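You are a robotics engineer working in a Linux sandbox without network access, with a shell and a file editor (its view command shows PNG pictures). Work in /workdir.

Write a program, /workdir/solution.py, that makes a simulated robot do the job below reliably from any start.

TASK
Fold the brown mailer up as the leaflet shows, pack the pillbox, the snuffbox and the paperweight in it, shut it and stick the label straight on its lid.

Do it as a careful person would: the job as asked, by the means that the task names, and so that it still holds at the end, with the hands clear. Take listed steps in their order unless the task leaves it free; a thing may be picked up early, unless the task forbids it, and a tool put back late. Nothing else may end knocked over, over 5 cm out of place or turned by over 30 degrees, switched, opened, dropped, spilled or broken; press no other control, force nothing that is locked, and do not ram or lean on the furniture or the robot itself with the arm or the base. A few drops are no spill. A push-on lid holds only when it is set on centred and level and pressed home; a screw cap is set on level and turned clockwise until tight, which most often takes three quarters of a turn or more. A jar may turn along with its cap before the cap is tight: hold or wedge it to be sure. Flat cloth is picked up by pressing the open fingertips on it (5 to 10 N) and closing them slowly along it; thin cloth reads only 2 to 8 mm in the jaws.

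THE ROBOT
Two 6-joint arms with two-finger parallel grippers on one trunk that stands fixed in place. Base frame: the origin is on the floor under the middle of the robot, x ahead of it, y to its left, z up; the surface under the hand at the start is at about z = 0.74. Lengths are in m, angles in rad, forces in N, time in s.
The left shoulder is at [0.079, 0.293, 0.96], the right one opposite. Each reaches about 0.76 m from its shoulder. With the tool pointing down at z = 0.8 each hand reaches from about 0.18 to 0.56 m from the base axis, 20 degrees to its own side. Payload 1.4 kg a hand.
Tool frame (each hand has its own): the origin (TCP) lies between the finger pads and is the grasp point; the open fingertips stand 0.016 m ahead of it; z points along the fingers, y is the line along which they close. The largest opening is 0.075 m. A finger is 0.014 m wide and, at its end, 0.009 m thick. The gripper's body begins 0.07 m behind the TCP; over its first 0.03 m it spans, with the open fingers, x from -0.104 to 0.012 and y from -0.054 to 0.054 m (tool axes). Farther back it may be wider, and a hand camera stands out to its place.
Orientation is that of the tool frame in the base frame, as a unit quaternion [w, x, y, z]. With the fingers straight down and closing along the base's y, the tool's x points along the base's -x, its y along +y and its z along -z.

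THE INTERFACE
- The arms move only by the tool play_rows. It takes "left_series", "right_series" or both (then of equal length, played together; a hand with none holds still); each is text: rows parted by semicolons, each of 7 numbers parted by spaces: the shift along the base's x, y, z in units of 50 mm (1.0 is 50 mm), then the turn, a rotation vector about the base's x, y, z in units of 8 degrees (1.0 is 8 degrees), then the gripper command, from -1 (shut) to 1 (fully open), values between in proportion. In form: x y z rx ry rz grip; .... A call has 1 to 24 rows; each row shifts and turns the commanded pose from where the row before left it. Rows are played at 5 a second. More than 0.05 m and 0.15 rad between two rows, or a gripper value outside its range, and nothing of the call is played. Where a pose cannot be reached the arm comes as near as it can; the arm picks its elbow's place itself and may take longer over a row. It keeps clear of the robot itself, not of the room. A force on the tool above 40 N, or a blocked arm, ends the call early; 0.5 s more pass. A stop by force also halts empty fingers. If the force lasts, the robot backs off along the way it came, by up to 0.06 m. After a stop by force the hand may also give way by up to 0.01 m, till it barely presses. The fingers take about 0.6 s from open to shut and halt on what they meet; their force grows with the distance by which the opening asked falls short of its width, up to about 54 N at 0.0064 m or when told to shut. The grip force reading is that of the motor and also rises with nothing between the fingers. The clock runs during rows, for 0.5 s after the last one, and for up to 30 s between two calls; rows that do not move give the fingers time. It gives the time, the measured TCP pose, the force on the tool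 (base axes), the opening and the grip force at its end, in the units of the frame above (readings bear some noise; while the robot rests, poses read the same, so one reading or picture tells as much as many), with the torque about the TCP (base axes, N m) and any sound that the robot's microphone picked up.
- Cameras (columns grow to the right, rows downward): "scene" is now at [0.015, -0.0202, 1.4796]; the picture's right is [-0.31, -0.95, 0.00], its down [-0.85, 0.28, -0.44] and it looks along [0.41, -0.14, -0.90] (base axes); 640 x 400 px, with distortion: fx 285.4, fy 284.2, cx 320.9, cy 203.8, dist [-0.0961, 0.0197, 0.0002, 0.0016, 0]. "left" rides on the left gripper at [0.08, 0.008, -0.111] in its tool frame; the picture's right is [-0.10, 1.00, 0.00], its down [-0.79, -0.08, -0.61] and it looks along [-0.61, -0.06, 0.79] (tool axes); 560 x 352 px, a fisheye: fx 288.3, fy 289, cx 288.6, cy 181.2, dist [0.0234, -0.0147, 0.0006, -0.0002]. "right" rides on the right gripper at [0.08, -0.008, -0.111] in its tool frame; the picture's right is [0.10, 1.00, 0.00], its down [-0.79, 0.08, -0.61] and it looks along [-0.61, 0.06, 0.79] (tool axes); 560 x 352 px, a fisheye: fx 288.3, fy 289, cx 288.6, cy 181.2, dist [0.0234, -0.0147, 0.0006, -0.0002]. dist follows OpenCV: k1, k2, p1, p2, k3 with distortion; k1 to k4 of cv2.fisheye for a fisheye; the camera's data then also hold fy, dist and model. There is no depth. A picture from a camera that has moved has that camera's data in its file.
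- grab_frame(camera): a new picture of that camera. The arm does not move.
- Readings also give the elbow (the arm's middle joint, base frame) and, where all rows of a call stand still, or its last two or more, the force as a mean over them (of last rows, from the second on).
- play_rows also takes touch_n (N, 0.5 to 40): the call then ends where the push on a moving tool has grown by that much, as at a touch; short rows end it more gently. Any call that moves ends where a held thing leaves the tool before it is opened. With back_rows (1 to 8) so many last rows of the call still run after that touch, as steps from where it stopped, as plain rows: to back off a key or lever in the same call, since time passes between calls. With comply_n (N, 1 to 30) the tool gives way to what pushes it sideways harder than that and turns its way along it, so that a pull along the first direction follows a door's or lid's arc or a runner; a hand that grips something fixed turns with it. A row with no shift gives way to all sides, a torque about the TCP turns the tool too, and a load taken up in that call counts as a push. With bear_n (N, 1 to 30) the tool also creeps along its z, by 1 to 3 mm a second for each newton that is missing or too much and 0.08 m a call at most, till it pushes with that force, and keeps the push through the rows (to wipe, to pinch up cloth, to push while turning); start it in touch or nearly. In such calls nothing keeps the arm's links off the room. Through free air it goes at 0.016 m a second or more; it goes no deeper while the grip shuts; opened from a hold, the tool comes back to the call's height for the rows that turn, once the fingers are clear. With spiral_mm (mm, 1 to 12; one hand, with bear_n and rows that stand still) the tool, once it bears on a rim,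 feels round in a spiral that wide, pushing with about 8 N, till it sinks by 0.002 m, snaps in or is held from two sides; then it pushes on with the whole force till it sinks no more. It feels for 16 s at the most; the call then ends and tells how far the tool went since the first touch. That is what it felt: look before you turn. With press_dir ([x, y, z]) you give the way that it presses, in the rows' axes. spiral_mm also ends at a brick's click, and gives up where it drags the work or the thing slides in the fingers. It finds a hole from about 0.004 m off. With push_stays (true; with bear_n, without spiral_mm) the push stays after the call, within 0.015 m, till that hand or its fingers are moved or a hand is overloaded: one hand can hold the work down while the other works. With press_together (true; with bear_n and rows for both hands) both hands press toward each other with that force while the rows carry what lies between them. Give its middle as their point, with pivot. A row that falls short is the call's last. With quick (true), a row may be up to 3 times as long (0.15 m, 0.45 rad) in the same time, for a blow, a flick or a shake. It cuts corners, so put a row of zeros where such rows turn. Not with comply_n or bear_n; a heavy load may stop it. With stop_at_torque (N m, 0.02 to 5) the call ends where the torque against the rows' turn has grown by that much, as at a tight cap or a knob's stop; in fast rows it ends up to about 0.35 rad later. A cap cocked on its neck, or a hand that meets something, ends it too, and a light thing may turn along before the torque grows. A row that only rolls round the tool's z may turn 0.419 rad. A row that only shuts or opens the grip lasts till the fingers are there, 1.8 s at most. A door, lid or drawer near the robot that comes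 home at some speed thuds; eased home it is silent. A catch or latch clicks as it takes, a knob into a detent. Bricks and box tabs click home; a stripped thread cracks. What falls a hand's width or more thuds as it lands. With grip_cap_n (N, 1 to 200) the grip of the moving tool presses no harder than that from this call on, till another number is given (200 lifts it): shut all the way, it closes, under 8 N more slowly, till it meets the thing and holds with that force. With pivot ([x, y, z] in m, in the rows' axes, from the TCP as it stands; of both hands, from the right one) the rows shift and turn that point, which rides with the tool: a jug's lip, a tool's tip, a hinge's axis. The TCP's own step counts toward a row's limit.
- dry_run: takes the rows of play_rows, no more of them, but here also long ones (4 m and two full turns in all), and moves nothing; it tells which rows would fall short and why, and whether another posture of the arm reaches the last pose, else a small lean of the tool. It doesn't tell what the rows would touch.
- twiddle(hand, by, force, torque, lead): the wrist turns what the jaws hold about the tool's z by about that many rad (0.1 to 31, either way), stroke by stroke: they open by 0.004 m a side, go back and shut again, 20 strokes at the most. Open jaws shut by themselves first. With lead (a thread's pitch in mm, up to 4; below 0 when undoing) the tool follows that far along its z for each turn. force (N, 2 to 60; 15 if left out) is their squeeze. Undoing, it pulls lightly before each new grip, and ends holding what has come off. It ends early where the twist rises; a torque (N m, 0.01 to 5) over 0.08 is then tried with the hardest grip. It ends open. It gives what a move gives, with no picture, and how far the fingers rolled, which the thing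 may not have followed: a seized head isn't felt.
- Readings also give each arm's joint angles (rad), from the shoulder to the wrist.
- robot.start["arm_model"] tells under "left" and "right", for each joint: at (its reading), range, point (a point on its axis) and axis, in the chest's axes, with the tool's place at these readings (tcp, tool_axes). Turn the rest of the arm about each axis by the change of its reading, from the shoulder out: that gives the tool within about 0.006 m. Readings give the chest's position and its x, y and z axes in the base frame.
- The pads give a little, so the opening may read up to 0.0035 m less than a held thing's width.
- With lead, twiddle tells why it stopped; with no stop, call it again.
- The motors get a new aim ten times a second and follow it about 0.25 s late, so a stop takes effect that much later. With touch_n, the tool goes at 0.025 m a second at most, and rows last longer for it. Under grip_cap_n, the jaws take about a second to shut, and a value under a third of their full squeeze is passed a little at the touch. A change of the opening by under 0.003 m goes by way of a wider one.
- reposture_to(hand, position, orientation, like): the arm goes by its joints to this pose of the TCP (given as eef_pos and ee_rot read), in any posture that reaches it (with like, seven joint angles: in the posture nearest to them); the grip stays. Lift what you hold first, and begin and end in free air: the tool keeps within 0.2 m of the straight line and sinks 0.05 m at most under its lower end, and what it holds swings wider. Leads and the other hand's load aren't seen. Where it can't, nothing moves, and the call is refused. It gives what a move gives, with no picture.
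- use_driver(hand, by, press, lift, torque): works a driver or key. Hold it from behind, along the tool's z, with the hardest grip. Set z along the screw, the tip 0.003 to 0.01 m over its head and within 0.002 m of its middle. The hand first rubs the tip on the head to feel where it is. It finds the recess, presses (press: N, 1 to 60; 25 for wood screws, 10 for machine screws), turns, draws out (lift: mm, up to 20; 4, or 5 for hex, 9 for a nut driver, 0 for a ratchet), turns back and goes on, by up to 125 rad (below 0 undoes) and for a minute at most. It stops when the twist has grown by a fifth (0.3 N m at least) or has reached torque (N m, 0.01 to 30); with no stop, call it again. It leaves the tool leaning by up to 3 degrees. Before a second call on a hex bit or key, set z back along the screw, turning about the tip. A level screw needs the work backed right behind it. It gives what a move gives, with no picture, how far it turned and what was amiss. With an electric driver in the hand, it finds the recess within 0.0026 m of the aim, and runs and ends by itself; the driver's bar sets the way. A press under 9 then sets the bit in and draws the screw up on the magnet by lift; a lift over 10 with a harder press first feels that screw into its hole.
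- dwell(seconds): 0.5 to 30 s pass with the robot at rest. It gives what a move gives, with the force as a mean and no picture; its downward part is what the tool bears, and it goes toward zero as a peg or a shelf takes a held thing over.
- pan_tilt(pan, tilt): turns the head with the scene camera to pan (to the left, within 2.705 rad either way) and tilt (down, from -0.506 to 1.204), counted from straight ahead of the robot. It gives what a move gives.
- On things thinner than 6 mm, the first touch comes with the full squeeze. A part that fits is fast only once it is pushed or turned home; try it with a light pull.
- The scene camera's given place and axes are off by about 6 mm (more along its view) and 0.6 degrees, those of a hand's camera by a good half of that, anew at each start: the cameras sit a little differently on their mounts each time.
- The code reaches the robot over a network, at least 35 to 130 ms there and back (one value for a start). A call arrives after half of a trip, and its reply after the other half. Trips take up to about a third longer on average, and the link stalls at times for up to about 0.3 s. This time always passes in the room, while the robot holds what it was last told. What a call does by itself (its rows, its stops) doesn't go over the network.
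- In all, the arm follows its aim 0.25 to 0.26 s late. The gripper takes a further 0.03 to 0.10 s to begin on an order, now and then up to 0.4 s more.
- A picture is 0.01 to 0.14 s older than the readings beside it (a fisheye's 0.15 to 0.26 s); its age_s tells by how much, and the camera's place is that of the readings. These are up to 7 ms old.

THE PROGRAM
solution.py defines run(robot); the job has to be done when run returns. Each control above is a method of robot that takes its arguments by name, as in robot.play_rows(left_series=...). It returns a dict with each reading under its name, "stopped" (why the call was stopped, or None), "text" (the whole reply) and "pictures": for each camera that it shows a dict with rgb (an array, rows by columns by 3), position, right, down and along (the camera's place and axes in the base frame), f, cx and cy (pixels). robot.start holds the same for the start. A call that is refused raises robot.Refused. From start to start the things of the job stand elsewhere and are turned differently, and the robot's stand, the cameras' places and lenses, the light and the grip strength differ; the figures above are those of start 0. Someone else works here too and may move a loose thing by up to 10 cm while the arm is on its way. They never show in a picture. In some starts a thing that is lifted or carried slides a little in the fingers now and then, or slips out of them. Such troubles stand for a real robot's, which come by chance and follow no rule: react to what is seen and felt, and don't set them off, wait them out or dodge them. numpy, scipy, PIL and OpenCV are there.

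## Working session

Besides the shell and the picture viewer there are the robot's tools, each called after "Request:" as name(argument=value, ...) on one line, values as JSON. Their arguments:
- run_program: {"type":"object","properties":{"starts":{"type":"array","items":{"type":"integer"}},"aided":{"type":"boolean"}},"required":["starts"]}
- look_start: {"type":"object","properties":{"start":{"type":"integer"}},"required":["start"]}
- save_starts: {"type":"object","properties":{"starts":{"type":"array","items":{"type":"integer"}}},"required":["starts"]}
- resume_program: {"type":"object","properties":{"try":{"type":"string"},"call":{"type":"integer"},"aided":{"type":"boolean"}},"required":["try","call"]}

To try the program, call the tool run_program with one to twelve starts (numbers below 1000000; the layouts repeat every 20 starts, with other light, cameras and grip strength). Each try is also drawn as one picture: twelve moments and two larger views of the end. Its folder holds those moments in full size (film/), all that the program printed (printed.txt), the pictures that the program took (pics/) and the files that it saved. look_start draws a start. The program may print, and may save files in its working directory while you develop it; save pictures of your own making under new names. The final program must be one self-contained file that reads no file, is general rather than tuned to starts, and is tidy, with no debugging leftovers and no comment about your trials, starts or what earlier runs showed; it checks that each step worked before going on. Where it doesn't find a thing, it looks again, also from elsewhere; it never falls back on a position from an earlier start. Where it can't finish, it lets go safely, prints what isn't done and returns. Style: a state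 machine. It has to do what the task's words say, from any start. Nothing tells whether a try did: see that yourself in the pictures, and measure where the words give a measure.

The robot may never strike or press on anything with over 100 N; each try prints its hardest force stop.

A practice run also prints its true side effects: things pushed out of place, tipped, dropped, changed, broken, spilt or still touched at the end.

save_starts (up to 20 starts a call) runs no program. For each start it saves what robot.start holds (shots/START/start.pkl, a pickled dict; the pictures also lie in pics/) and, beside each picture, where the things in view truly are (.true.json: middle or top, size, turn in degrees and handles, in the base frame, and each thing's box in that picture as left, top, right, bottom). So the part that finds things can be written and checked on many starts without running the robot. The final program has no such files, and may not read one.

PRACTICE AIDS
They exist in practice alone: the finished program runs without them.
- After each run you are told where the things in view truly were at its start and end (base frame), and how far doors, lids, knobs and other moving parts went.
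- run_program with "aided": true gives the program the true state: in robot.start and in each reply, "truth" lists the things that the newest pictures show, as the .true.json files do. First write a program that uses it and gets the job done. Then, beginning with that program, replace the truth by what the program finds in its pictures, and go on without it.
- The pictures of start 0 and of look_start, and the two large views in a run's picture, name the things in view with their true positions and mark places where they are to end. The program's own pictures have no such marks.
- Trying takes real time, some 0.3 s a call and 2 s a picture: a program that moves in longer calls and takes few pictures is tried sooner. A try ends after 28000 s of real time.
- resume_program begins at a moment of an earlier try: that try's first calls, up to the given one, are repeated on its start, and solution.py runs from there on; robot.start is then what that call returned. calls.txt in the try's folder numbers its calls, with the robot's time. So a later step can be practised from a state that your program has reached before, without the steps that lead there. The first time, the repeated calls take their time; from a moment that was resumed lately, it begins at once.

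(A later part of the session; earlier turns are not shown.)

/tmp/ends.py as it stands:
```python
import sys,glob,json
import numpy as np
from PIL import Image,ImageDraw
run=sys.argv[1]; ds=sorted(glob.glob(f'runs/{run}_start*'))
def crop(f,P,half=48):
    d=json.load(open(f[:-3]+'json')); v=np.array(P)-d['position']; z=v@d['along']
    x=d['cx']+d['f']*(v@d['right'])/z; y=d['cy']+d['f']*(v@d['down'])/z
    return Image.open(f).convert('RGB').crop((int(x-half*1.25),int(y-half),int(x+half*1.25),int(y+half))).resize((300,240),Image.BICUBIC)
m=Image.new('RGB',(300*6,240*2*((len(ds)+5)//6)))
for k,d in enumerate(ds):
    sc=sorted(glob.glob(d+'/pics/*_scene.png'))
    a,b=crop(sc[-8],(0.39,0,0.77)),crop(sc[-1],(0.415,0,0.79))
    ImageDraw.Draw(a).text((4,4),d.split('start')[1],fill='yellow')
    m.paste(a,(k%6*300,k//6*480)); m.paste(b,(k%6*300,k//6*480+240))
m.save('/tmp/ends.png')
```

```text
truly, at the start (base frame, m): brown mailer middle [0.38, -0.159, 0.741], turned -89.0 degrees; pillbox middle [0.337, 0.266, 0.751], turned -116.0 degrees; brown mailer inside top [0.384, -0.159, 0.743], turned -89.0 degrees; snuffbox middle [0.332, 0.126, 0.751], turned -69.0 degrees; paperweight middle [0.482, 0.071, 0.751], turned 167.0 degrees; label middle [0.494, -0.409, 0.815], turned -79.0 degrees; brown mailer front wall middle [0.302, -0.161, 0.741], turned to 0.0 degrees (shut 90.0, open 0.0); brown mailer right front ear middle [0.305, -0.278, 0.741], turned to -0.0 degrees (shut 90.0, open 0.0); brown mailer right outer wall middle [0.383, -0.285, 0.741], turned to -0.0 degrees (shut 90.0, open 0.0); brown mailer right wall top middle [0.384, -0.316, 0.741], turned to -0.0 degrees (shut 90.0, open 0.0); brown mailer back wall middle [0.46, -0.157, 0.741], turned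 to -0.0 degrees (shut 90.0, open 0.0); brown mailer right back ear middle [0.461, -0.275, 0.741], turned to 0.0 degrees (shut 90.0, open 0.0); brown mailer right inner wall middle [0.384, -0.346, 0.741], turned to 0.0 degrees (shut 90.0, open 0.0); brown mailer left front ear middle [0.3, -0.043, 0.741], turned to -0.0 degrees (shut 90.0, open 0.0); brown mailer left outer wall middle [0.378, -0.033, 0.741], turned to -0.0 degrees (shut 90.0, open 0.0); brown mailer left inner wall middle [0.377, 0.028, 0.741], turned to -0.0 degrees (shut 90.0, open 0.0)
truly, at the end (base frame, m): label middle [0.424, -0.028, 0.796], turned -62.0 degrees; label feeder middle [0.538, -0.401, 0.777], turned -79.0 degrees; brown mailer left wall top middle [0.366, 0.079, 0.797], turned to 82.6 degrees (shut 90.0, open 0.0); brown mailer left outer wall middle [0.365, 0.081, 0.769], turned to 89.5 degrees (shut 90.0, open 0.0); brown mailer left inner wall middle [0.368, 0.075, 0.771], turned to 96.6 degrees (shut 90.0, open 0.0); brown mailer left lid wing middle [0.371, 0.072, 0.774], turned to 88.9 degrees (shut 90.0, open 0.0); brown mailer right wall top middle [0.458, -0.088, 0.797], turned to 87.7 degrees (shut 90.0, open 0.0); brown mailer right outer wall middle [0.46, -0.091, 0.769], turned to 89.5 degrees (shut 90.0, open 0.0); brown mailer right inner wall middle [0.456, -0.085, 0.77], turned to 91.6 degrees (shut 90.0, open 0.0); brown mailer right lid wing middle [0.455, -0.081, 0.774], turned to 88.9 degrees (shut 90.0, open 0.0)
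truly, parts that move: brown mailer front wall turns from 90 (shut) to 0 (open) degrees: 0 at the start, 0 to 148.9 on the way, 89 at the end; brown mailer right front ear turns from 90 (shut) to 0 (open) degrees: -0 at the start, -29.4 to 155.1 on the way, 89.4 at the end; brown mailer right outer wall turns from 90 (shut) to 0 (open) degrees: -0 at the start, -0 to 90.7 on the way, 89.5 at the end; brown mailer right wall top turns from 90 (shut) to 0 (open) degrees: -0 at the start, -0.5 to 99.6 on the way, 87.7 at the end; brown mailer back wall turns from 90 (shut) to 0 (open) degrees: -0 at the start, -0 to 150.3 on the way, 91.4 at the end; brown mailer right back ear turns from 90 (shut) to 0 (open) degrees: 0 at the start, -41.4 to 153.4 on the way, 89.4 at the end; brown mailer right inner wall turns from 90 (shut) to 0 (open) degrees: 0 at the start, 0 to 108.9 on the way, 91.6 at the end; brown mailer left front ear turns from 90 (shut) to 0 (open) degrees: -0 at the start, -29.4 to 160.2 on the way, 89.4 at the end
The mailer is folded, packed, shut and labelled.

start 1036: the program ran to its end; ended at 1140 s after 565 calls; force stops 3, the hardest at 40 N; side effects: none; picture: runs/105_start1036/film.png
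truly, at the start (base frame, m): brown mailer middle [0.369, -0.034, 0.741], turned -101.0 degrees; pillbox middle [0.295, 0.306, 0.751], turned -124.0 degrees; brown mailer inside top [0.373, -0.035, 0.743], turned -101.0 degrees; snuffbox middle [0.502, 0.289, 0.751], turned -43.0 degrees; paperweight middle [0.364, 0.264, 0.751], turned -109.0 degrees; label middle [0.346, -0.382, 0.815], turned -68.0 degrees; brown mailer left inner wall middle [0.406, 0.149, 0.741], turned to -0.0 degrees (shut 90.0, open 0.0); brown mailer left wall top middle [0.4, 0.12, 0.741], turned to -0.0 degrees (shut 90.0, open 0.0); brown mailer left front ear middle [0.316, 0.096, 0.741], turned to -0.0 degrees (shut 90.0, open 0.0); brown mailer left outer wall middle [0.394, 0.09, 0.741], turned to -0.0 degrees (shut 90.0, open 0.0); label feeder middle [0.388, -0.365, 0.777], turned -68.0 degrees; brown mailer left back ear middle [0.469, 0.066, 0.741], turned to 0.0 degrees (shut 90.0, open 0.0); brown mailer front wall middle [0.292, -0.018, 0.741], turned to 0.0 degrees (shut 90.0, open 0.0); brown mailer right inner wall middle [0.333, -0.217, 0.741], turned to 0.0 degrees (shut 90.0, open 0.0); brown mailer left lid wing middle [0.544, 0.04, 0.741], turned to 0.0 degrees (shut 90.0, open 0.0); brown mailer back wall middle [0.447, -0.049, 0.741], turned to -0.0 degrees (shut 90.0, open 0.0)
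truly, at the end (base frame, m): label middle [0.422, -0.01, 0.796], turned -60.0 degrees; label feeder middle [0.387, -0.366, 0.777], turned -68.0 degrees; brown mailer left wall top middle [0.359, 0.092, 0.797], turned to 84.5 degrees (shut 90.0, open 0.0); brown mailer left outer wall middle [0.357, 0.095, 0.769], turned to 89.5 degrees (shut 90.0, open 0.0); brown mailer left inner wall middle [0.361, 0.089, 0.77], turned to 94.7 degrees (shut 90.0, open 0.0); brown mailer left lid wing middle [0.363, 0.086, 0.774], turned to 88.9 degrees (shut 90.0, open 0.0); brown mailer right wall top middle [0.455, -0.072, 0.797], turned to 84.2 degrees (shut 90.0, open 0.0); brown mailer right outer wall middle [0.457, -0.075, 0.769], turned to 89.5 degrees (shut 90.0, open 0.0); brown mailer right inner wall middle [0.453, -0.069, 0.77], turned to 95.0 degrees (shut 90.0, open 0.0); brown mailer right lid wing middle [0.452, -0.065, 0.774], turned to 88.9 degrees (shut 90.0, open 0.0); brown mailer front wall middle [0.362, -0.016, 0.769], turned to 89.0 degrees (shut 90.0, open 0.0)
truly, parts that move: brown mailer left inner wall turns from 90 (shut) to 0 (open) degrees: -0 at the start, -0 to 110.1 on the way, 94.7 at the end; brown mailer left wall top turns from 90 (shut) to 0 (open) degrees: -0 at the start, -0.8 to 98.2 on the way, 84.5 at the end; brown mailer left front ear turns from 90 (shut) to 0 (open) degrees: -0 at the start, -25.3 to 155.1 on the way, 89.4 at the end; brown mailer left outer wall turns from 90 (shut) to 0 (open) degrees: -0 at the start, -0.1 to 90.6 on the way, 89.5 at the end; brown mailer left back ear turns from 90 (shut) to 0 (open) degrees: 0 at the start, -36.2 to 151.7 on the way, 89.5 at the end; brown mailer front wall turns from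 90 (shut) to 0 (open) degrees: 0 at the start, 0 to 147.3 on the way, 89 at the end; brown mailer right inner wall turns from 90 (shut) to 0 (open) degrees: 0 at the start, 0 to 110 on the way, 95 at the end; brown mailer left lid wing turns from 90 (shut) to 0 (open) degrees: 0 at the start, 0 to 144.7 on the way, 88.9 at the end
The mailer is folded, packed, shut and labelled.

start 1037: the program ran to its end; ended at 1129 s after 566 calls; force stops 0; side effects: none; picture: runs/105_start1037/film.png
truly, at the start (base frame, m): brown mailer middle [0.27, -0.012, 0.741], turned -73.0 degrees; pillbox middle [0.213, 0.335, 0.751], turned -85.0 degrees; brown mailer inside top [0.274, -0.011, 0.743], turned -73.0 degrees; snuffbox middle [0.329, 0.216, 0.751], turned 19.0 degrees; paperweight middle [0.252, 0.232, 0.751], turned -21.0 degrees; label middle [0.463, -0.358, 0.815], turned -71.0 degrees; brown mailer right outer wall middle [0.306, -0.133, 0.741], turned to -0.0 degrees (shut 90.0, open 0.0); brown mailer right front ear middle [0.229, -0.147, 0.741], turned to -0.0 degrees (shut 90.0, open 0.0); brown mailer front wall middle [0.194, -0.035, 0.741], turned to 0.0 degrees (shut 90.0, open 0.0); brown mailer left back ear middle [0.31, 0.123, 0.741], turned to 0.0 degrees (shut 90.0, open 0.0); brown mailer right wall top middle [0.315, -0.162, 0.741], turned to -0.0 degrees (shut 90.0, open 0.0); brown mailer left wall top middle [0.225, 0.138, 0.741], turned to -0.0 degrees (shut 90.0, open 0.0); brown mailer left inner wall middle [0.216, 0.167, 0.741], turned to -0.0 degrees (shut 90.0, open 0.0); brown mailer left outer wall middle [0.234, 0.109, 0.741], turned to -0.0 degrees (shut 90.0, open 0.0); brown mailer right back ear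 middle [0.378, -0.102, 0.741], turned to 0.0 degrees (shut 90.0, open 0.0); brown mailer right inner wall middle [0.324, -0.191, 0.741], turned to 0.0 degrees (shut 90.0, open 0.0)
truly, at the end (base frame, m): label middle [0.425, -0.029, 0.798], turned -61.0 degrees; label feeder middle [0.506, -0.343, 0.777], turned -71.0 degrees; brown mailer left wall top middle [0.367, 0.076, 0.797], turned to 83.7 degrees (shut 90.0, open 0.0); brown mailer left outer wall middle [0.365, 0.078, 0.769], turned to 89.5 degrees (shut 90.0, open 0.0); brown mailer left inner wall middle [0.369, 0.072, 0.771], turned to 95.5 degrees (shut 90.0, open 0.0); brown mailer left lid wing middle [0.371, 0.069, 0.776], turned to 88.8 degrees (shut 90.0, open 0.0); brown mailer right wall top middle [0.46, -0.091, 0.797], turned to 85.4 degrees (shut 90.0, open 0.0); brown mailer right outer wall middle [0.461, -0.094, 0.769], turned to 89.5 degrees (shut 90.0, open 0.0); brown mailer right lid wing middle [0.456, -0.084, 0.776], turned to 88.8 degrees (shut 90.0, open 0.0); brown mailer right inner wall middle [0.458, -0.087, 0.77], turned to 93.8 degrees (shut 90.0, open 0.0)
truly, parts that move: brown mailer right outer wall turns from 90 (shut) to 0 (open) degrees: -0 at the start, -0.1 to 90.7 on the way, 89.5 at the end; brown mailer right front ear turns from 90 (shut) to 0 (open) degrees: -0 at the start, -25.2 to 157.5 on the way, 89.4 at the end; brown mailer front wall turns from 90 (shut) to 0 (open) degrees: 0 at the start, 0 to 147.3 on the way, 89 at the end; brown mailer left back ear turns from 90 (shut) to 0 (open) degrees: 0 at the start, -46.9 to 155.7 on the way, 89.4 at the end; brown mailer right wall top turns from 90 (shut) to 0 (open) degrees: -0 at the start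, -0.5 to 98.9 on the way, 85.4 at the end; brown mailer left wall top turns from 90 (shut) to 0 (open) degrees: -0 at the start, -0.8 to 99.4 on the way, 83.7 at the end; brown mailer left inner wall turns from 90 (shut) to 0 (open) degrees: -0 at the start, -0 to 112 on the way, 95.5 at the end; brown mailer left outer wall turns from 90 (shut) to 0 (open) degrees: -0 at the start, -0.1 to 90.6 on the way, 89.5 at the end
The mailer is folded, packed, shut and labelled.

start 1038: the program ran to its end; ended at 1203 s after 585 calls; force stops 4, the hardest at 46 N; side effects: none; picture: runs/105_start1038/film.png
truly, at the start (base frame, m): brown mailer middle [0.366, 0.024, 0.741], turned -88.0 degrees; pillbox middle [0.281, 0.282, 0.751], turned 143.0 degrees; brown mailer inside top [0.37, 0.024, 0.743], turned -88.0 degrees; snuffbox middle [0.4, 0.284, 0.751], turned 130.0 degrees; paperweight middle [0.48, 0.285, 0.751], turned 120.0 degrees; label middle [0.505, -0.415, 0.815], turned -120.0 degrees; brown mailer right front ear middle [0.293, -0.097, 0.741], turned to -0.0 degrees (shut 90.0, open 0.0); brown mailer right outer wall middle [0.371, -0.102, 0.741], turned to -0.0 degrees (shut 90.0, open 0.0); brown mailer right wall top middle [0.373, -0.133, 0.741], turned to -0.0 degrees (shut 90.0, open 0.0); brown mailer right inner wall middle [0.374, -0.163, 0.741], turned to 0.0 degrees (shut 90.0, open 0.0); brown mailer front wall middle [0.287, 0.02, 0.741], turned to 0.0 degrees (shut 90.0, open 0.0); brown mailer right back ear middle [0.448, -0.09, 0.741], turned to 0.0 degrees (shut 90.0, open 0.0); brown mailer back wall middle [0.445, 0.027, 0.741], turned to -0.0 degrees (shut 90.0, open 0.0); brown mailer left front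 ear middle [0.284, 0.138, 0.741], turned to -0.0 degrees (shut 90.0, open 0.0); brown mailer left wall top middle [0.36, 0.18, 0.741], turned to -0.0 degrees (shut 90.0, open 0.0); brown mailer left inner wall middle [0.358, 0.21, 0.741], turned to -0.0 degrees (shut 90.0, open 0.0)
truly, at the end (base frame, m): label middle [0.439, -0.018, 0.796], turned -60.0 degrees; label feeder middle [0.545, -0.438, 0.777], turned -120.0 degrees; brown mailer left wall top middle [0.38, 0.085, 0.797], turned to 85.0 degrees (shut 90.0, open 0.0); brown mailer left outer wall middle [0.379, 0.088, 0.769], turned to 89.5 degrees (shut 90.0, open 0.0); brown mailer left inner wall middle [0.382, 0.082, 0.77], turned to 94.2 degrees (shut 90.0, open 0.0); brown mailer left lid wing middle [0.385, 0.079, 0.774], turned to 88.9 degrees (shut 90.0, open 0.0); brown mailer right wall top middle [0.475, -0.08, 0.797], turned to 84.0 degrees (shut 90.0, open 0.0); brown mailer right outer wall middle [0.476, -0.083, 0.769], turned to 89.5 degrees (shut 90.0, open 0.0); brown mailer right inner wall middle [0.473, -0.077, 0.771], turned to 95.2 degrees (shut 90.0, open 0.0)
truly, parts that move: brown mailer right front ear turns from 90 (shut) to 0 (open) degrees: -0 at the start, -28.1 to 145.6 on the way, 89.4 at the end; brown mailer right outer wall turns from 90 (shut) to 0 (open) degrees: -0 at the start, -0 to 90.6 on the way, 89.5 at the end; brown mailer right wall top turns from 90 (shut) to 0 (open) degrees: -0 at the start, -0.5 to 99.2 on the way, 84 at the end; brown mailer right inner wall turns from 90 (shut) to 0 (open) degrees: 0 at the start, -0.1 to 114 on the way, 95.2 at the end; brown mailer front wall turns from 90 (shut) to 0 (open) degrees: 0 at the start, 0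 to 148.6 on the way, 89 at the end; brown mailer right back ear turns from 90 (shut) to 0 (open) degrees: 0 at the start, -46.4 to 147.9 on the way, 89.4 at the end; brown mailer back wall turns from 90 (shut) to 0 (open) degrees: -0 at the start, -0 to 151.8 on the way, 91.4 at the end; brown mailer left front ear turns from 90 (shut) to 0 (open) degrees: -0 at the start, -28.1 to 151.1 on the way, 89.4 at the end
The mailer is folded, packed, shut and labelled.

start 1039: the program ran to its end; ended at 1066 s after 504 calls; force stops 0; side effects: none; picture: runs/105_start1039/film.png
truly, at the start (base frame, m): brown mailer middle [0.318, -0.082, 0.741], turned -81.0 degrees; pillbox middle [0.286, 0.268, 0.751], turned -89.0 degrees; brown mailer inside top [0.322, -0.081, 0.743], turned -81.0 degrees; snuffbox middle [0.509, 0.176, 0.751], turned -7.0 degrees; paperweight middle [0.353, 0.28, 0.751], turned 43.0 degrees; label middle [0.326, -0.406, 0.815], turned -80.0 degrees; brown mailer right outer wall middle [0.337, -0.206, 0.741], turned to -0.0 degrees (shut 90.0, open 0.0); brown mailer front wall middle [0.24, -0.094, 0.741], turned to 0.0 degrees (shut 90.0, open 0.0); brown mailer right front ear middle [0.259, -0.21, 0.741], turned to -0.0 degrees (shut 90.0, open 0.0); brown mailer right wall top middle [0.342, -0.237, 0.741], turned to -0.0 degrees (shut 90.0, open 0.0); brown mailer back wall middle [0.396, -0.07, 0.741], turned to -0.0 degrees (shut 90.0, open 0.0); brown mailer right back ear middle [0.413, -0.186, 0.741], turned to 0.0 degrees (shut 90.0, open 0.0); brown mailer left inner wall middle [0.289, 0.103, 0.741], turned to -0.0 degrees (shut 90.0, open 0.0); brown mailer right inner wall middle [0.347, -0.267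, 0.741], turned to 0.0 degrees (shut 90.0, open 0.0); brown mailer left wall top middle [0.294, 0.073, 0.741], turned to -0.0 degrees (shut 90.0, open 0.0); brown mailer left back ear middle [0.377, 0.046, 0.741], turned to 0.0 degrees (shut 90.0, open 0.0)
truly, at the end (base frame, m): label middle [0.433, -0.033, 0.796], turned -62.0 degrees; label feeder middle [0.371, -0.398, 0.777], turned -80.0 degrees; brown mailer left wall top middle [0.37, 0.07, 0.797], turned to 86.1 degrees (shut 90.0, open 0.0); brown mailer left outer wall middle [0.369, 0.073, 0.769], turned to 89.5 degrees (shut 90.0, open 0.0); brown mailer left inner wall middle [0.372, 0.067, 0.77], turned to 93.2 degrees (shut 90.0, open 0.0); brown mailer left lid wing middle [0.375, 0.064, 0.774], turned to 88.9 degrees (shut 90.0, open 0.0); brown mailer right wall top middle [0.463, -0.096, 0.797], turned to 82.0 degrees (shut 90.0, open 0.0); brown mailer right outer wall middle [0.464, -0.099, 0.769], turned to 89.5 degrees (shut 90.0, open 0.0); brown mailer right inner wall middle [0.461, -0.093, 0.771], turned to 97.1 degrees (shut 90.0, open 0.0)
truly, parts that move: brown mailer right outer wall turns from 90 (shut) to 0 (open) degrees: -0 at the start, -0 to 90.6 on the way, 89.5 at the end; brown mailer front wall turns from 90 (shut) to 0 (open) degrees: 0 at the start, 0 to 146.3 on the way, 88.9 at the end; brown mailer right front ear turns from 90 (shut) to 0 (open) degrees: -0 at the start, -22.4 to 151.1 on the way, 89.4 at the end; brown mailer right wall top turns from 90 (shut) to 0 (open) degrees: -0 at the start, -0.4 to 99.4 on the way, 82 at the end; brown mailer back wall turns from 90 (shut) to 0 (open) degrees: -0 at the start, -0 to 152 on the way, 91.4 at the end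; brown mailer right back ear turns from 90 (shut) to 0 (open) degrees: 0 at the start, -47.3 to 148.9 on the way, 89.4 at the end; brown mailer left inner wall turns from 90 (shut) to 0 (open) degrees: -0 at the start, -0 to 109.7 on the way, 93.2 at the end; brown mailer right inner wall turns from 90 (shut) to 0 (open) degrees: 0 at the start, 0 to 110.1 on the way, 97.1 at the end
The mailer is folded, packed, shut and labelled.

start 1040: the program ran to its end; ended at 1117 s after 552 calls; force stops 2, the hardest at 40 N; side effects: none; picture: runs/105_start1040/film.png
truly, at the start (base frame, m): brown mailer middle [0.33, -0.073, 0.741], turned -83.0 degrees; pillbox middle [0.241, 0.11, 0.751], turned -53.0 degrees; brown mailer inside top [0.333, -0.073, 0.743], turned -83.0 degrees; snuffbox middle [0.573, 0.23, 0.751], turned 42.0 degrees; paperweight middle [0.346, 0.192, 0.751], turned 153.0 degrees; label middle [0.425, -0.435, 0.815], turned -109.0 degrees; brown mailer left wall top middle [0.311, 0.083, 0.741], turned to -0.0 degrees (shut 90.0, open 0.0); brown mailer left inner wall middle [0.308, 0.113, 0.742], turned to 0.0 degrees (shut 90.0, open 0.0); brown mailer left outer wall middle [0.315, 0.052, 0.741], turned to -0.0 degrees (shut 90.0, open 0.0); brown mailer right outer wall middle [0.344, -0.198, 0.741], turned to -0.0 degrees (shut 90.0, open 0.0); brown mailer right wall top middle [0.348, -0.229, 0.741], turned to -0.0 degrees (shut 90.0, open 0.0); brown mailer right back ear middle [0.42, -0.181, 0.741], turned to 0.0 degrees (shut 90.0, open 0.0); brown mailer left back ear middle [0.393, 0.052, 0.741], turned to 0.0 degrees (shut 90.0, open 0.0); brown mailer right inner wall middle [0.351, -0.259, 0.741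], turned to -0.0 degrees (shut 90.0, open 0.0); brown mailer right front ear middle [0.266, -0.199, 0.741], turned to -0.0 degrees (shut 90.0, open 0.0); brown mailer left front ear middle [0.239, 0.035, 0.742], turned to 0.0 degrees (shut 90.0, open 0.0)
truly, at the end (base frame, m): label middle [0.434, -0.009, 0.796], turned -61.0 degrees; label feeder middle [0.468, -0.45, 0.777], turned -109.0 degrees; brown mailer left wall top middle [0.375, 0.096, 0.797], turned to 84.3 degrees (shut 90.0, open 0.0); brown mailer left outer wall middle [0.373, 0.099, 0.769], turned to 89.5 degrees (shut 90.0, open 0.0); brown mailer left inner wall middle [0.377, 0.092, 0.77], turned to 94.9 degrees (shut 90.0, open 0.0); brown mailer left lid wing middle [0.379, 0.089, 0.774], turned to 88.9 degrees (shut 90.0, open 0.0); brown mailer right wall top middle [0.469, -0.07, 0.797], turned to 84.1 degrees (shut 90.0, open 0.0); brown mailer right outer wall middle [0.47, -0.073, 0.769], turned to 89.5 degrees (shut 90.0, open 0.0); brown mailer right inner wall middle [0.467, -0.067, 0.771], turned to 95.1 degrees (shut 90.0, open 0.0)
truly, parts that move: brown mailer left wall top turns from 90 (shut) to 0 (open) degrees: -0 at the start, -0.6 to 99 on the way, 84.3 at the end; brown mailer left inner wall turns from 90 (shut) to 0 (open) degrees: 0 at the start, 0 to 107.9 on the way, 94.9 at the end; brown mailer left outer wall turns from 90 (shut) to 0 (open) degrees: -0 at the start, -0.1 to 90.7 on the way, 89.5 at the end; brown mailer right outer wall turns from 90 (shut) to 0 (open) degrees: -0 at the start, -0 to 90.6 on the way, 89.5 at the end; brown mailer right wall top turns from 90 (shut) to 0 (open) degrees: -0 at the start, -0.5 to 99.2 on the way, 84.1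 at the end; brown mailer right back ear turns from 90 (shut) to 0 (open) degrees: 0 at the start, -38.9 to 149.1 on the way, 89.4 at the end; brown mailer left back ear turns from 90 (shut) to 0 (open) degrees: 0 at the start, -40.7 to 145.1 on the way, 89.5 at the end; brown mailer right inner wall turns from 90 (shut) to 0 (open) degrees: -0 at the start, -0 to 109.3 on the way, 95.1 at the end
The mailer is folded, packed, shut and labelled.

start 1041: the program ran to its end; ended at 1132 s after 542 calls; force stops 0; side effects: none; picture: runs/105_start1041/film.png
truly, at the start (base frame, m): brown mailer middle [0.332, 0.015, 0.741], turned -101.0 degrees; pillbox middle [0.419, 0.37, 0.751], turned -180.0 degrees; brown mailer inside top [0.336, 0.014, 0.743], turned -101.0 degrees; snuffbox middle [0.407, 0.28, 0.751], turned 41.0 degrees; paperweight middle [0.547, 0.294, 0.751], turned 164.0 degrees; label middle [0.478, -0.236, 0.815], turned -115.0 degrees; brown mailer front wall middle [0.254, 0.03, 0.741], turned to 0.0 degrees (shut 90.0, open 0.0); brown mailer right front ear middle [0.234, -0.086, 0.741], turned to -0.0 degrees (shut 90.0, open 0.0); brown mailer right outer wall middle [0.308, -0.109, 0.741], turned to -0.0 degrees (shut 90.0, open 0.0); brown mailer right wall top middle [0.303, -0.139, 0.741], turned to -0.0 degrees (shut 90.0, open 0.0); brown mailer back wall middle [0.41, 0.0, 0.741], turned to -0.0 degrees (shut 90.0, open 0.0); brown mailer right back ear middle [0.386, -0.115, 0.741], turned to 0.0 degrees (shut 90.0, open 0.0); brown mailer right inner wall middle [0.297, -0.169, 0.741], turned to 0.0 degrees (shut 90.0, open 0.0); brown mailer left front ear middle [0.277, 0.145, 0.741], turned to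 -0.0 degrees (shut 90.0, open 0.0); brown mailer left outer wall middle [0.355, 0.139, 0.741], turned to -0.0 degrees (shut 90.0, open 0.0); brown mailer left inner wall middle [0.366, 0.199, 0.741], turned to -0.0 degrees (shut 90.0, open 0.0)
truly, at the end (base frame, m): label middle [0.436, -0.014, 0.796], turned -59.0 degrees; label feeder middle [0.519, -0.256, 0.777], turned -115.0 degrees; brown mailer left wall top middle [0.376, 0.089, 0.797], turned to 81.0 degrees (shut 90.0, open 0.0); brown mailer left outer wall middle [0.374, 0.091, 0.769], turned to 89.6 degrees (shut 90.0, open 0.0); brown mailer left inner wall middle [0.377, 0.085, 0.771], turned to 98.1 degrees (shut 90.0, open 0.0); brown mailer left lid wing middle [0.38, 0.082, 0.774], turned to 88.9 degrees (shut 90.0, open 0.0); brown mailer right wall top middle [0.471, -0.076, 0.797], turned to 81.5 degrees (shut 90.0, open 0.0); brown mailer right outer wall middle [0.472, -0.079, 0.769], turned to 89.5 degrees (shut 90.0, open 0.0); brown mailer right inner wall middle [0.469, -0.073, 0.771], turned to 97.7 degrees (shut 90.0, open 0.0)
truly, parts that move: brown mailer front wall turns from 90 (shut) to 0 (open) degrees: 0 at the start, 0 to 148.5 on the way, 89 at the end; brown mailer right front ear turns from 90 (shut) to 0 (open) degrees: -0 at the start, -27.8 to 142.1 on the way, 89.4 at the end; brown mailer right outer wall turns from 90 (shut) to 0 (open) degrees: -0 at the start, -0 to 90.5 on the way, 89.5 at the end; brown mailer right wall top turns from 90 (shut) to 0 (open) degrees: -0 at the start, -0.5 to 95.9 on the way, 81.5 at the end; brown mailer back wall turns from 90 (shut) to 0 (open) degrees: -0 at the start, -0 to 148 on the way, 91.4 at the end; brown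 mailer right back ear turns from 90 (shut) to 0 (open) degrees: 0 at the start, -32.6 to 143.3 on the way, 89.4 at the end; brown mailer right inner wall turns from 90 (shut) to 0 (open) degrees: 0 at the start, 0 to 110.1 on the way, 97.7 at the end; brown mailer left front ear turns from 90 (shut) to 0 (open) degrees: -0 at the start, -27.8 to 156.6 on the way, 89.4 at the end
The mailer is folded, packed, shut and labelled.

start 1042: the program ran to its end; ended at 1222 s after 609 calls; force stops 0; side effects: none; picture: runs/105_start1042/film.png
truly, at the start (base frame, m): brown mailer middle [0.262, -0.159, 0.741], turned -86.0 degrees; pillbox middle [0.466, 0.242, 0.751], turned 96.0 degrees; brown mailer inside top [0.266, -0.158, 0.743], turned -86.0 degrees; snuffbox middle [0.224, 0.207, 0.751], turned 72.0 degrees; paperweight middle [0.438, 0.104, 0.751], turned -84.0 degrees; label middle [0.438, -0.447, 0.815], turned -83.0 degrees; brown mailer left inner wall middle [0.25, 0.028, 0.741], turned to -0.0 degrees (shut 90.0, open 0.0); brown mailer left wall top middle [0.252, -0.002, 0.741], turned to -0.0 degrees (shut 90.0, open 0.0); brown mailer left back ear middle [0.332, -0.037, 0.741], turned to 0.0 degrees (shut 90.0, open 0.0); brown mailer left outer wall middle [0.254, -0.033, 0.741], turned to -0.0 degrees (shut 90.0, open 0.0); brown mailer back wall middle [0.341, -0.154, 0.741], turned to -0.0 degrees (shut 90.0, open 0.0); brown mailer left lid wing middle [0.412, -0.042, 0.741], turned to 0.0 degrees (shut 90.0, open 0.0); brown mailer front wall middle [0.184, -0.164, 0.741], turned to 0.0 degrees (shut 90.0, open 0.0); brown mailer lid middle [0.419, -0.149, 0.741], turned to -0.0 degrees (shut 90.0, open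 0.0); brown mailer right back ear middle [0.347, -0.271, 0.741], turned to 0.0 degrees (shut 90.0, open 0.0); brown mailer right outer wall middle [0.271, -0.284, 0.741], turned to -0.0 degrees (shut 90.0, open 0.0)
truly, at the end (base frame, m): brown mailer middle [0.398, 0.0, 0.741], turned -90.0 degrees; brown mailer inside top [0.402, 0.0, 0.743], turned -90.0 degrees; snuffbox middle [0.377, -0.001, 0.754], turned 90.0 degrees; paperweight middle [0.396, 0.063, 0.754], turned -57.0 degrees; label middle [0.438, -0.447, 0.815], turned -83.0 degrees; label feeder middle [0.483, -0.442, 0.777], turned -83.0 degrees; brown mailer right lid wing middle [0.399, -0.087, 0.812], turned to 87.7 degrees (shut 90.0, open 0.0); brown mailer right wall top middle [0.397, -0.095, 0.797], turned to 88.1 degrees (shut 90.0, open 0.0); brown mailer left lid wing middle [0.399, 0.088, 0.812], turned to 87.7 degrees (shut 90.0, open 0.0); brown mailer left wall top middle [0.398, 0.096, 0.797], turned to 85.5 degrees (shut 90.0, open 0.0); brown mailer right outer wall middle [0.397, -0.098, 0.769], turned to 89.5 degrees (shut 90.0, open 0.0); brown mailer left outer wall middle [0.398, 0.099, 0.769], turned to 89.5 degrees (shut 90.0, open 0.0); brown mailer right inner wall middle [0.397, -0.091, 0.77], turned to 91.2 degrees (shut 90.0, open 0.0); brown mailer left inner wall middle [0.398, 0.092, 0.77], turned to 93.8 degrees (shut 90.0, open 0.0); brown mailer tuck flap middle [0.352, 0.0, 0.846], turned to 68.4 degrees (shut 90.0, open 0.0)
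truly, parts that move: brown mailer left inner wall turns from 90 (shut) to 0 (open) degrees: -0 at the start, -0 to 110.5 on the way, 93.8 at the end; brown mailer left wall top turns from 90 (shut) to 0 (open) degrees: -0 at the start, -0.8 to 98.7 on the way, 85.5 at the end; brown mailer left back ear turns from 90 (shut) to 0 (open) degrees: 0 at the start, -35.7 to 148.7 on the way, 89.4 at the end; brown mailer left outer wall turns from 90 (shut) to 0 (open) degrees: -0 at the start, -0.1 to 90.7 on the way, 89.5 at the end; brown mailer back wall turns from 90 (shut) to 0 (open) degrees: -0 at the start, -0 to 148.3 on the way, 88 at the end; brown mailer left lid wing turns from 90 (shut) to 0 (open) degrees: 0 at the start, 0 to 142.5 on the way, 87.7 at the end; brown mailer front wall turns from 90 (shut) to 0 (open) degrees: 0 at the start, 0 to 147.7 on the way, 91.3 at the end; brown mailer lid turns from 90 (shut) to 0 (open) degrees: -0 at the start, -1.8 to 86.6 on the way, 53.5 at the end
Stopped: could not shut the lid. Not done: shut the mailer, stick the label.

start 1043: the program ran to its end; ended at 1095 s after 542 calls; force stops 1, the hardest at 40 N; side effects: none; picture: runs/105_start1043/film.png
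truly, at the start (base frame, m): brown mailer middle [0.41, -0.106, 0.741], turned -65.0 degrees; pillbox middle [0.456, 0.249, 0.751], turned -122.0 degrees; brown mailer inside top [0.414, -0.104, 0.743], turned -65.0 degrees; snuffbox middle [0.718, 0.213, 0.751], turned 43.0 degrees; paperweight middle [0.605, 0.156, 0.751], turned -146.0 degrees; label middle [0.408, -0.481, 0.815], turned -69.0 degrees; brown mailer front wall middle [0.338, -0.139, 0.741], turned to 0.0 degrees (shut 90.0, open 0.0); brown mailer right front ear middle [0.388, -0.245, 0.741], turned to -0.0 degrees (shut 90.0, open 0.0); brown mailer right outer wall middle [0.463, -0.221, 0.741], turned to -0.0 degrees (shut 90.0, open 0.0); brown mailer right wall top middle [0.475, -0.249, 0.741], turned to -0.0 degrees (shut 90.0, open 0.0); brown mailer right inner wall middle [0.488, -0.276, 0.741], turned to 0.0 degrees (shut 90.0, open 0.0); brown mailer left front ear middle [0.291, -0.032, 0.741], turned to -0.0 degrees (shut 90.0, open 0.0); brown mailer right back ear middle [0.53, -0.18, 0.741], turned to 0.0 degrees (shut 90.0, open 0.0); brown mailer back wall middle [0.482, -0.073, 0.741], turned to -0.0 degrees (shut 90.0, open 0.0); brown mailer left outer wall middle [0.357, 0.008, 0.741], turned to -0.0 degrees (shut 90.0, open 0.0); brown mailer left wall top middle [0.345, 0.037, 0.741], turned to -0.0 degrees (shut 90.0, open 0.0)
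truly, at the end (base frame, m): label middle [0.433, -0.015, 0.796], turned -61.0 degrees; label feeder middle [0.451, -0.465, 0.777], turned -69.0 degrees; brown mailer left wall top middle [0.372, 0.09, 0.797], turned to 81.1 degrees (shut 90.0, open 0.0); brown mailer left outer wall middle [0.371, 0.093, 0.769], turned to 89.6 degrees (shut 90.0, open 0.0); brown mailer left inner wall middle [0.374, 0.087, 0.771], turned to 98.1 degrees (shut 90.0, open 0.0); brown mailer left lid wing middle [0.377, 0.084, 0.774], turned to 88.9 degrees (shut 90.0, open 0.0); brown mailer right wall top middle [0.466, -0.076, 0.797], turned to 81.5 degrees (shut 90.0, open 0.0); brown mailer right outer wall middle [0.467, -0.079, 0.769], turned to 89.6 degrees (shut 90.0, open 0.0); brown mailer right inner wall middle [0.464, -0.072, 0.771], turned to 97.7 degrees (shut 90.0, open 0.0)
truly, parts that move: brown mailer front wall turns from 90 (shut) to 0 (open) degrees: 0 at the start, 0 to 149.6 on the way, 89 at the end; brown mailer right front ear turns from 90 (shut) to 0 (open) degrees: -0 at the start, -32.2 to 145.4 on the way, 89.4 at the end; brown mailer right outer wall turns from 90 (shut) to 0 (open) degrees: -0 at the start, -0 to 90.5 on the way, 89.6 at the end; brown mailer right wall top turns from 90 (shut) to 0 (open) degrees: -0 at the start, -0.5 to 99.5 on the way, 81.5 at the end; brown mailer right inner wall turns from 90 (shut) to 0 (open) degrees: 0 at the start, 0 to 112.7 on the way, 97.7 at the end; brown mailer left front ear turns from 90 (shut) to 0 (open) degrees: -0 at the start, -32.2 to 151.3 on the way, 89.4 at the end; brown mailer right back ear turns from 90 (shut) to 0 (open) degrees: 0 at the start, -47 to 150 on the way, 89.4 at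 the end; brown mailer back wall turns from 90 (shut) to 0 (open) degrees: -0 at the start, -0 to 151.9 on the way, 90.3 at the end
The mailer is folded, packed, shut and labelled.
```

```bash
cd /workdir
python3 /tmp/ends.py 105; ls runs/105_start1042; cat runs/105_start1042/printed.txt | tail -30; tail -120 runs/105_start1042/calls.txt | cut -c1-200
```

```text
calls.txt
film
film.png
pics
printed.txt
solution.py
Stopped: could not shut the lid. Not done: shut the mailer, stick the label.
490 996.8 s play_rows
491 999.1 s play_rows
492 1002.7 s play_rows
493 1002.9 s grab_frame
494 1003.8 s play_rows
495 1003.9 s grab_frame
496 1004.0 s grab_frame
497 1011.1 s play_rows
498 1017.4 s play_rows
499 1018.6 s play_rows
500 1020.4 s play_rows
501 1020.6 s grab_frame
502 1021.5 s play_rows
503 1021.6 s grab_frame
504 1021.8 s grab_frame
505 1026.8 s play_rows
506 1030.2 s play_rows
507 1032.7 s play_rows
508 1035.2 s play_rows
509 1037.5 s play_rows
510 1039.8 s play_rows
511 1039.9 s grab_frame
512 1040.8 s play_rows
513 1041.0 s grab_frame
514 1042.3 s play_rows
515 1042.5 s grab_frame
516 1043.4 s play_rows
517 1043.6 s grab_frame
518 1047.4 s play_rows
519 1054.0 s dwell
520 1057.3 s play_rows
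521 1060.0 s play_rows
522 1060.2 s grab_frame
523 1061.1 s play_rows
524 1061.2 s grab_frame
525 1061.4 s grab_frame
526 1068.3 s play_rows
527 1071.8 s play_rows
528 1074.7 s play_rows
529 1077.5 s play_rows
530 1079.8 s play_rows
531 1079.9 s grab_frame
532 1080.8 s play_rows
533 1081.0 s grab_frame
534 1082.5 s play_rows
535 1084.8 s play_rows
536 1088.2 s play_rows
537 1088.3 s grab_frame
538 1089.2 s play_rows
539 1089.3 s grab_frame
540 1089.5 s grab_frame
541 1096.4 s play_rows
542 1102.5 s play_rows
543 1104.8 s play_rows
544 1106.5 s play_rows
545 1106.7 s grab_frame
546 1107.6 s play_rows
547 1107.7 s grab_frame
548 1107.9 s grab_frame
549 1112.9 s play_rows
550 1116.2 s play_rows
551 1118.3 s play_rows
552 1120.6 s play_rows
553 1121.8 s play_rows
554 1124.1 s play_rows
555 1127.3 s play_rows
556 1127.4 s grab_frame
557 1128.3 s play_rows
558 1128.4 s grab_frame
559 1128.6 s grab_frame
560 1135.1 s play_rows
561 1141.2 s play_rows
562 1142.9 s play_rows
563 1144.6 s play_rows
564 1144.8 s grab_frame
565 1145.6 s play_rows
566 1145.8 s grab_frame
567 1145.9 s grab_frame
568 1150.9 s play_rows
569 1154.2 s play_rows
570 1156.4 s play_rows
571 1158.3 s play_rows
572 1160.6 s play_rows
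573 1162.8 s play_rows
574 1163.0 s grab_frame
575 1163.9 s play_rows
576 1164.0 s grab_frame
577 1165.5 s play_rows
578 1167.8 s play_rows
579 1171.3 s play_rows
580 1171.5 s grab_frame
581 1172.4 s play_rows
582 1172.5 s grab_frame
583 1172.7 s grab_frame
584 1179.6 s play_rows
585 1183.1 s play_rows
586 1185.3 s play_rows
587 1187.6 s play_rows
588 1188.6 s play_rows
589 1190.9 s play_rows
590 1194.1 s play_rows
591 1194.2 s grab_frame
592 1195.1 s play_rows
593 1195.3 s grab_frame
594 1195.4 s grab_frame
595 1201.9 s play_rows
596 1208.0 s play_rows
597 1210.3 s play_rows
598 1212.0 s play_rows
599 1212.1 s grab_frame
600 1213.0 s play_rows
601 1213.1 s grab_frame
602 1213.3 s grab_frame
603 1214.8 s play_rows
604 1215.6 s play_rows
605 1216.9 s play_rows
606 1217.8 s play_rows
607 1218.6 s play_rows
608 1219.8 s play_rows
609 1222.2 s play_rows
```

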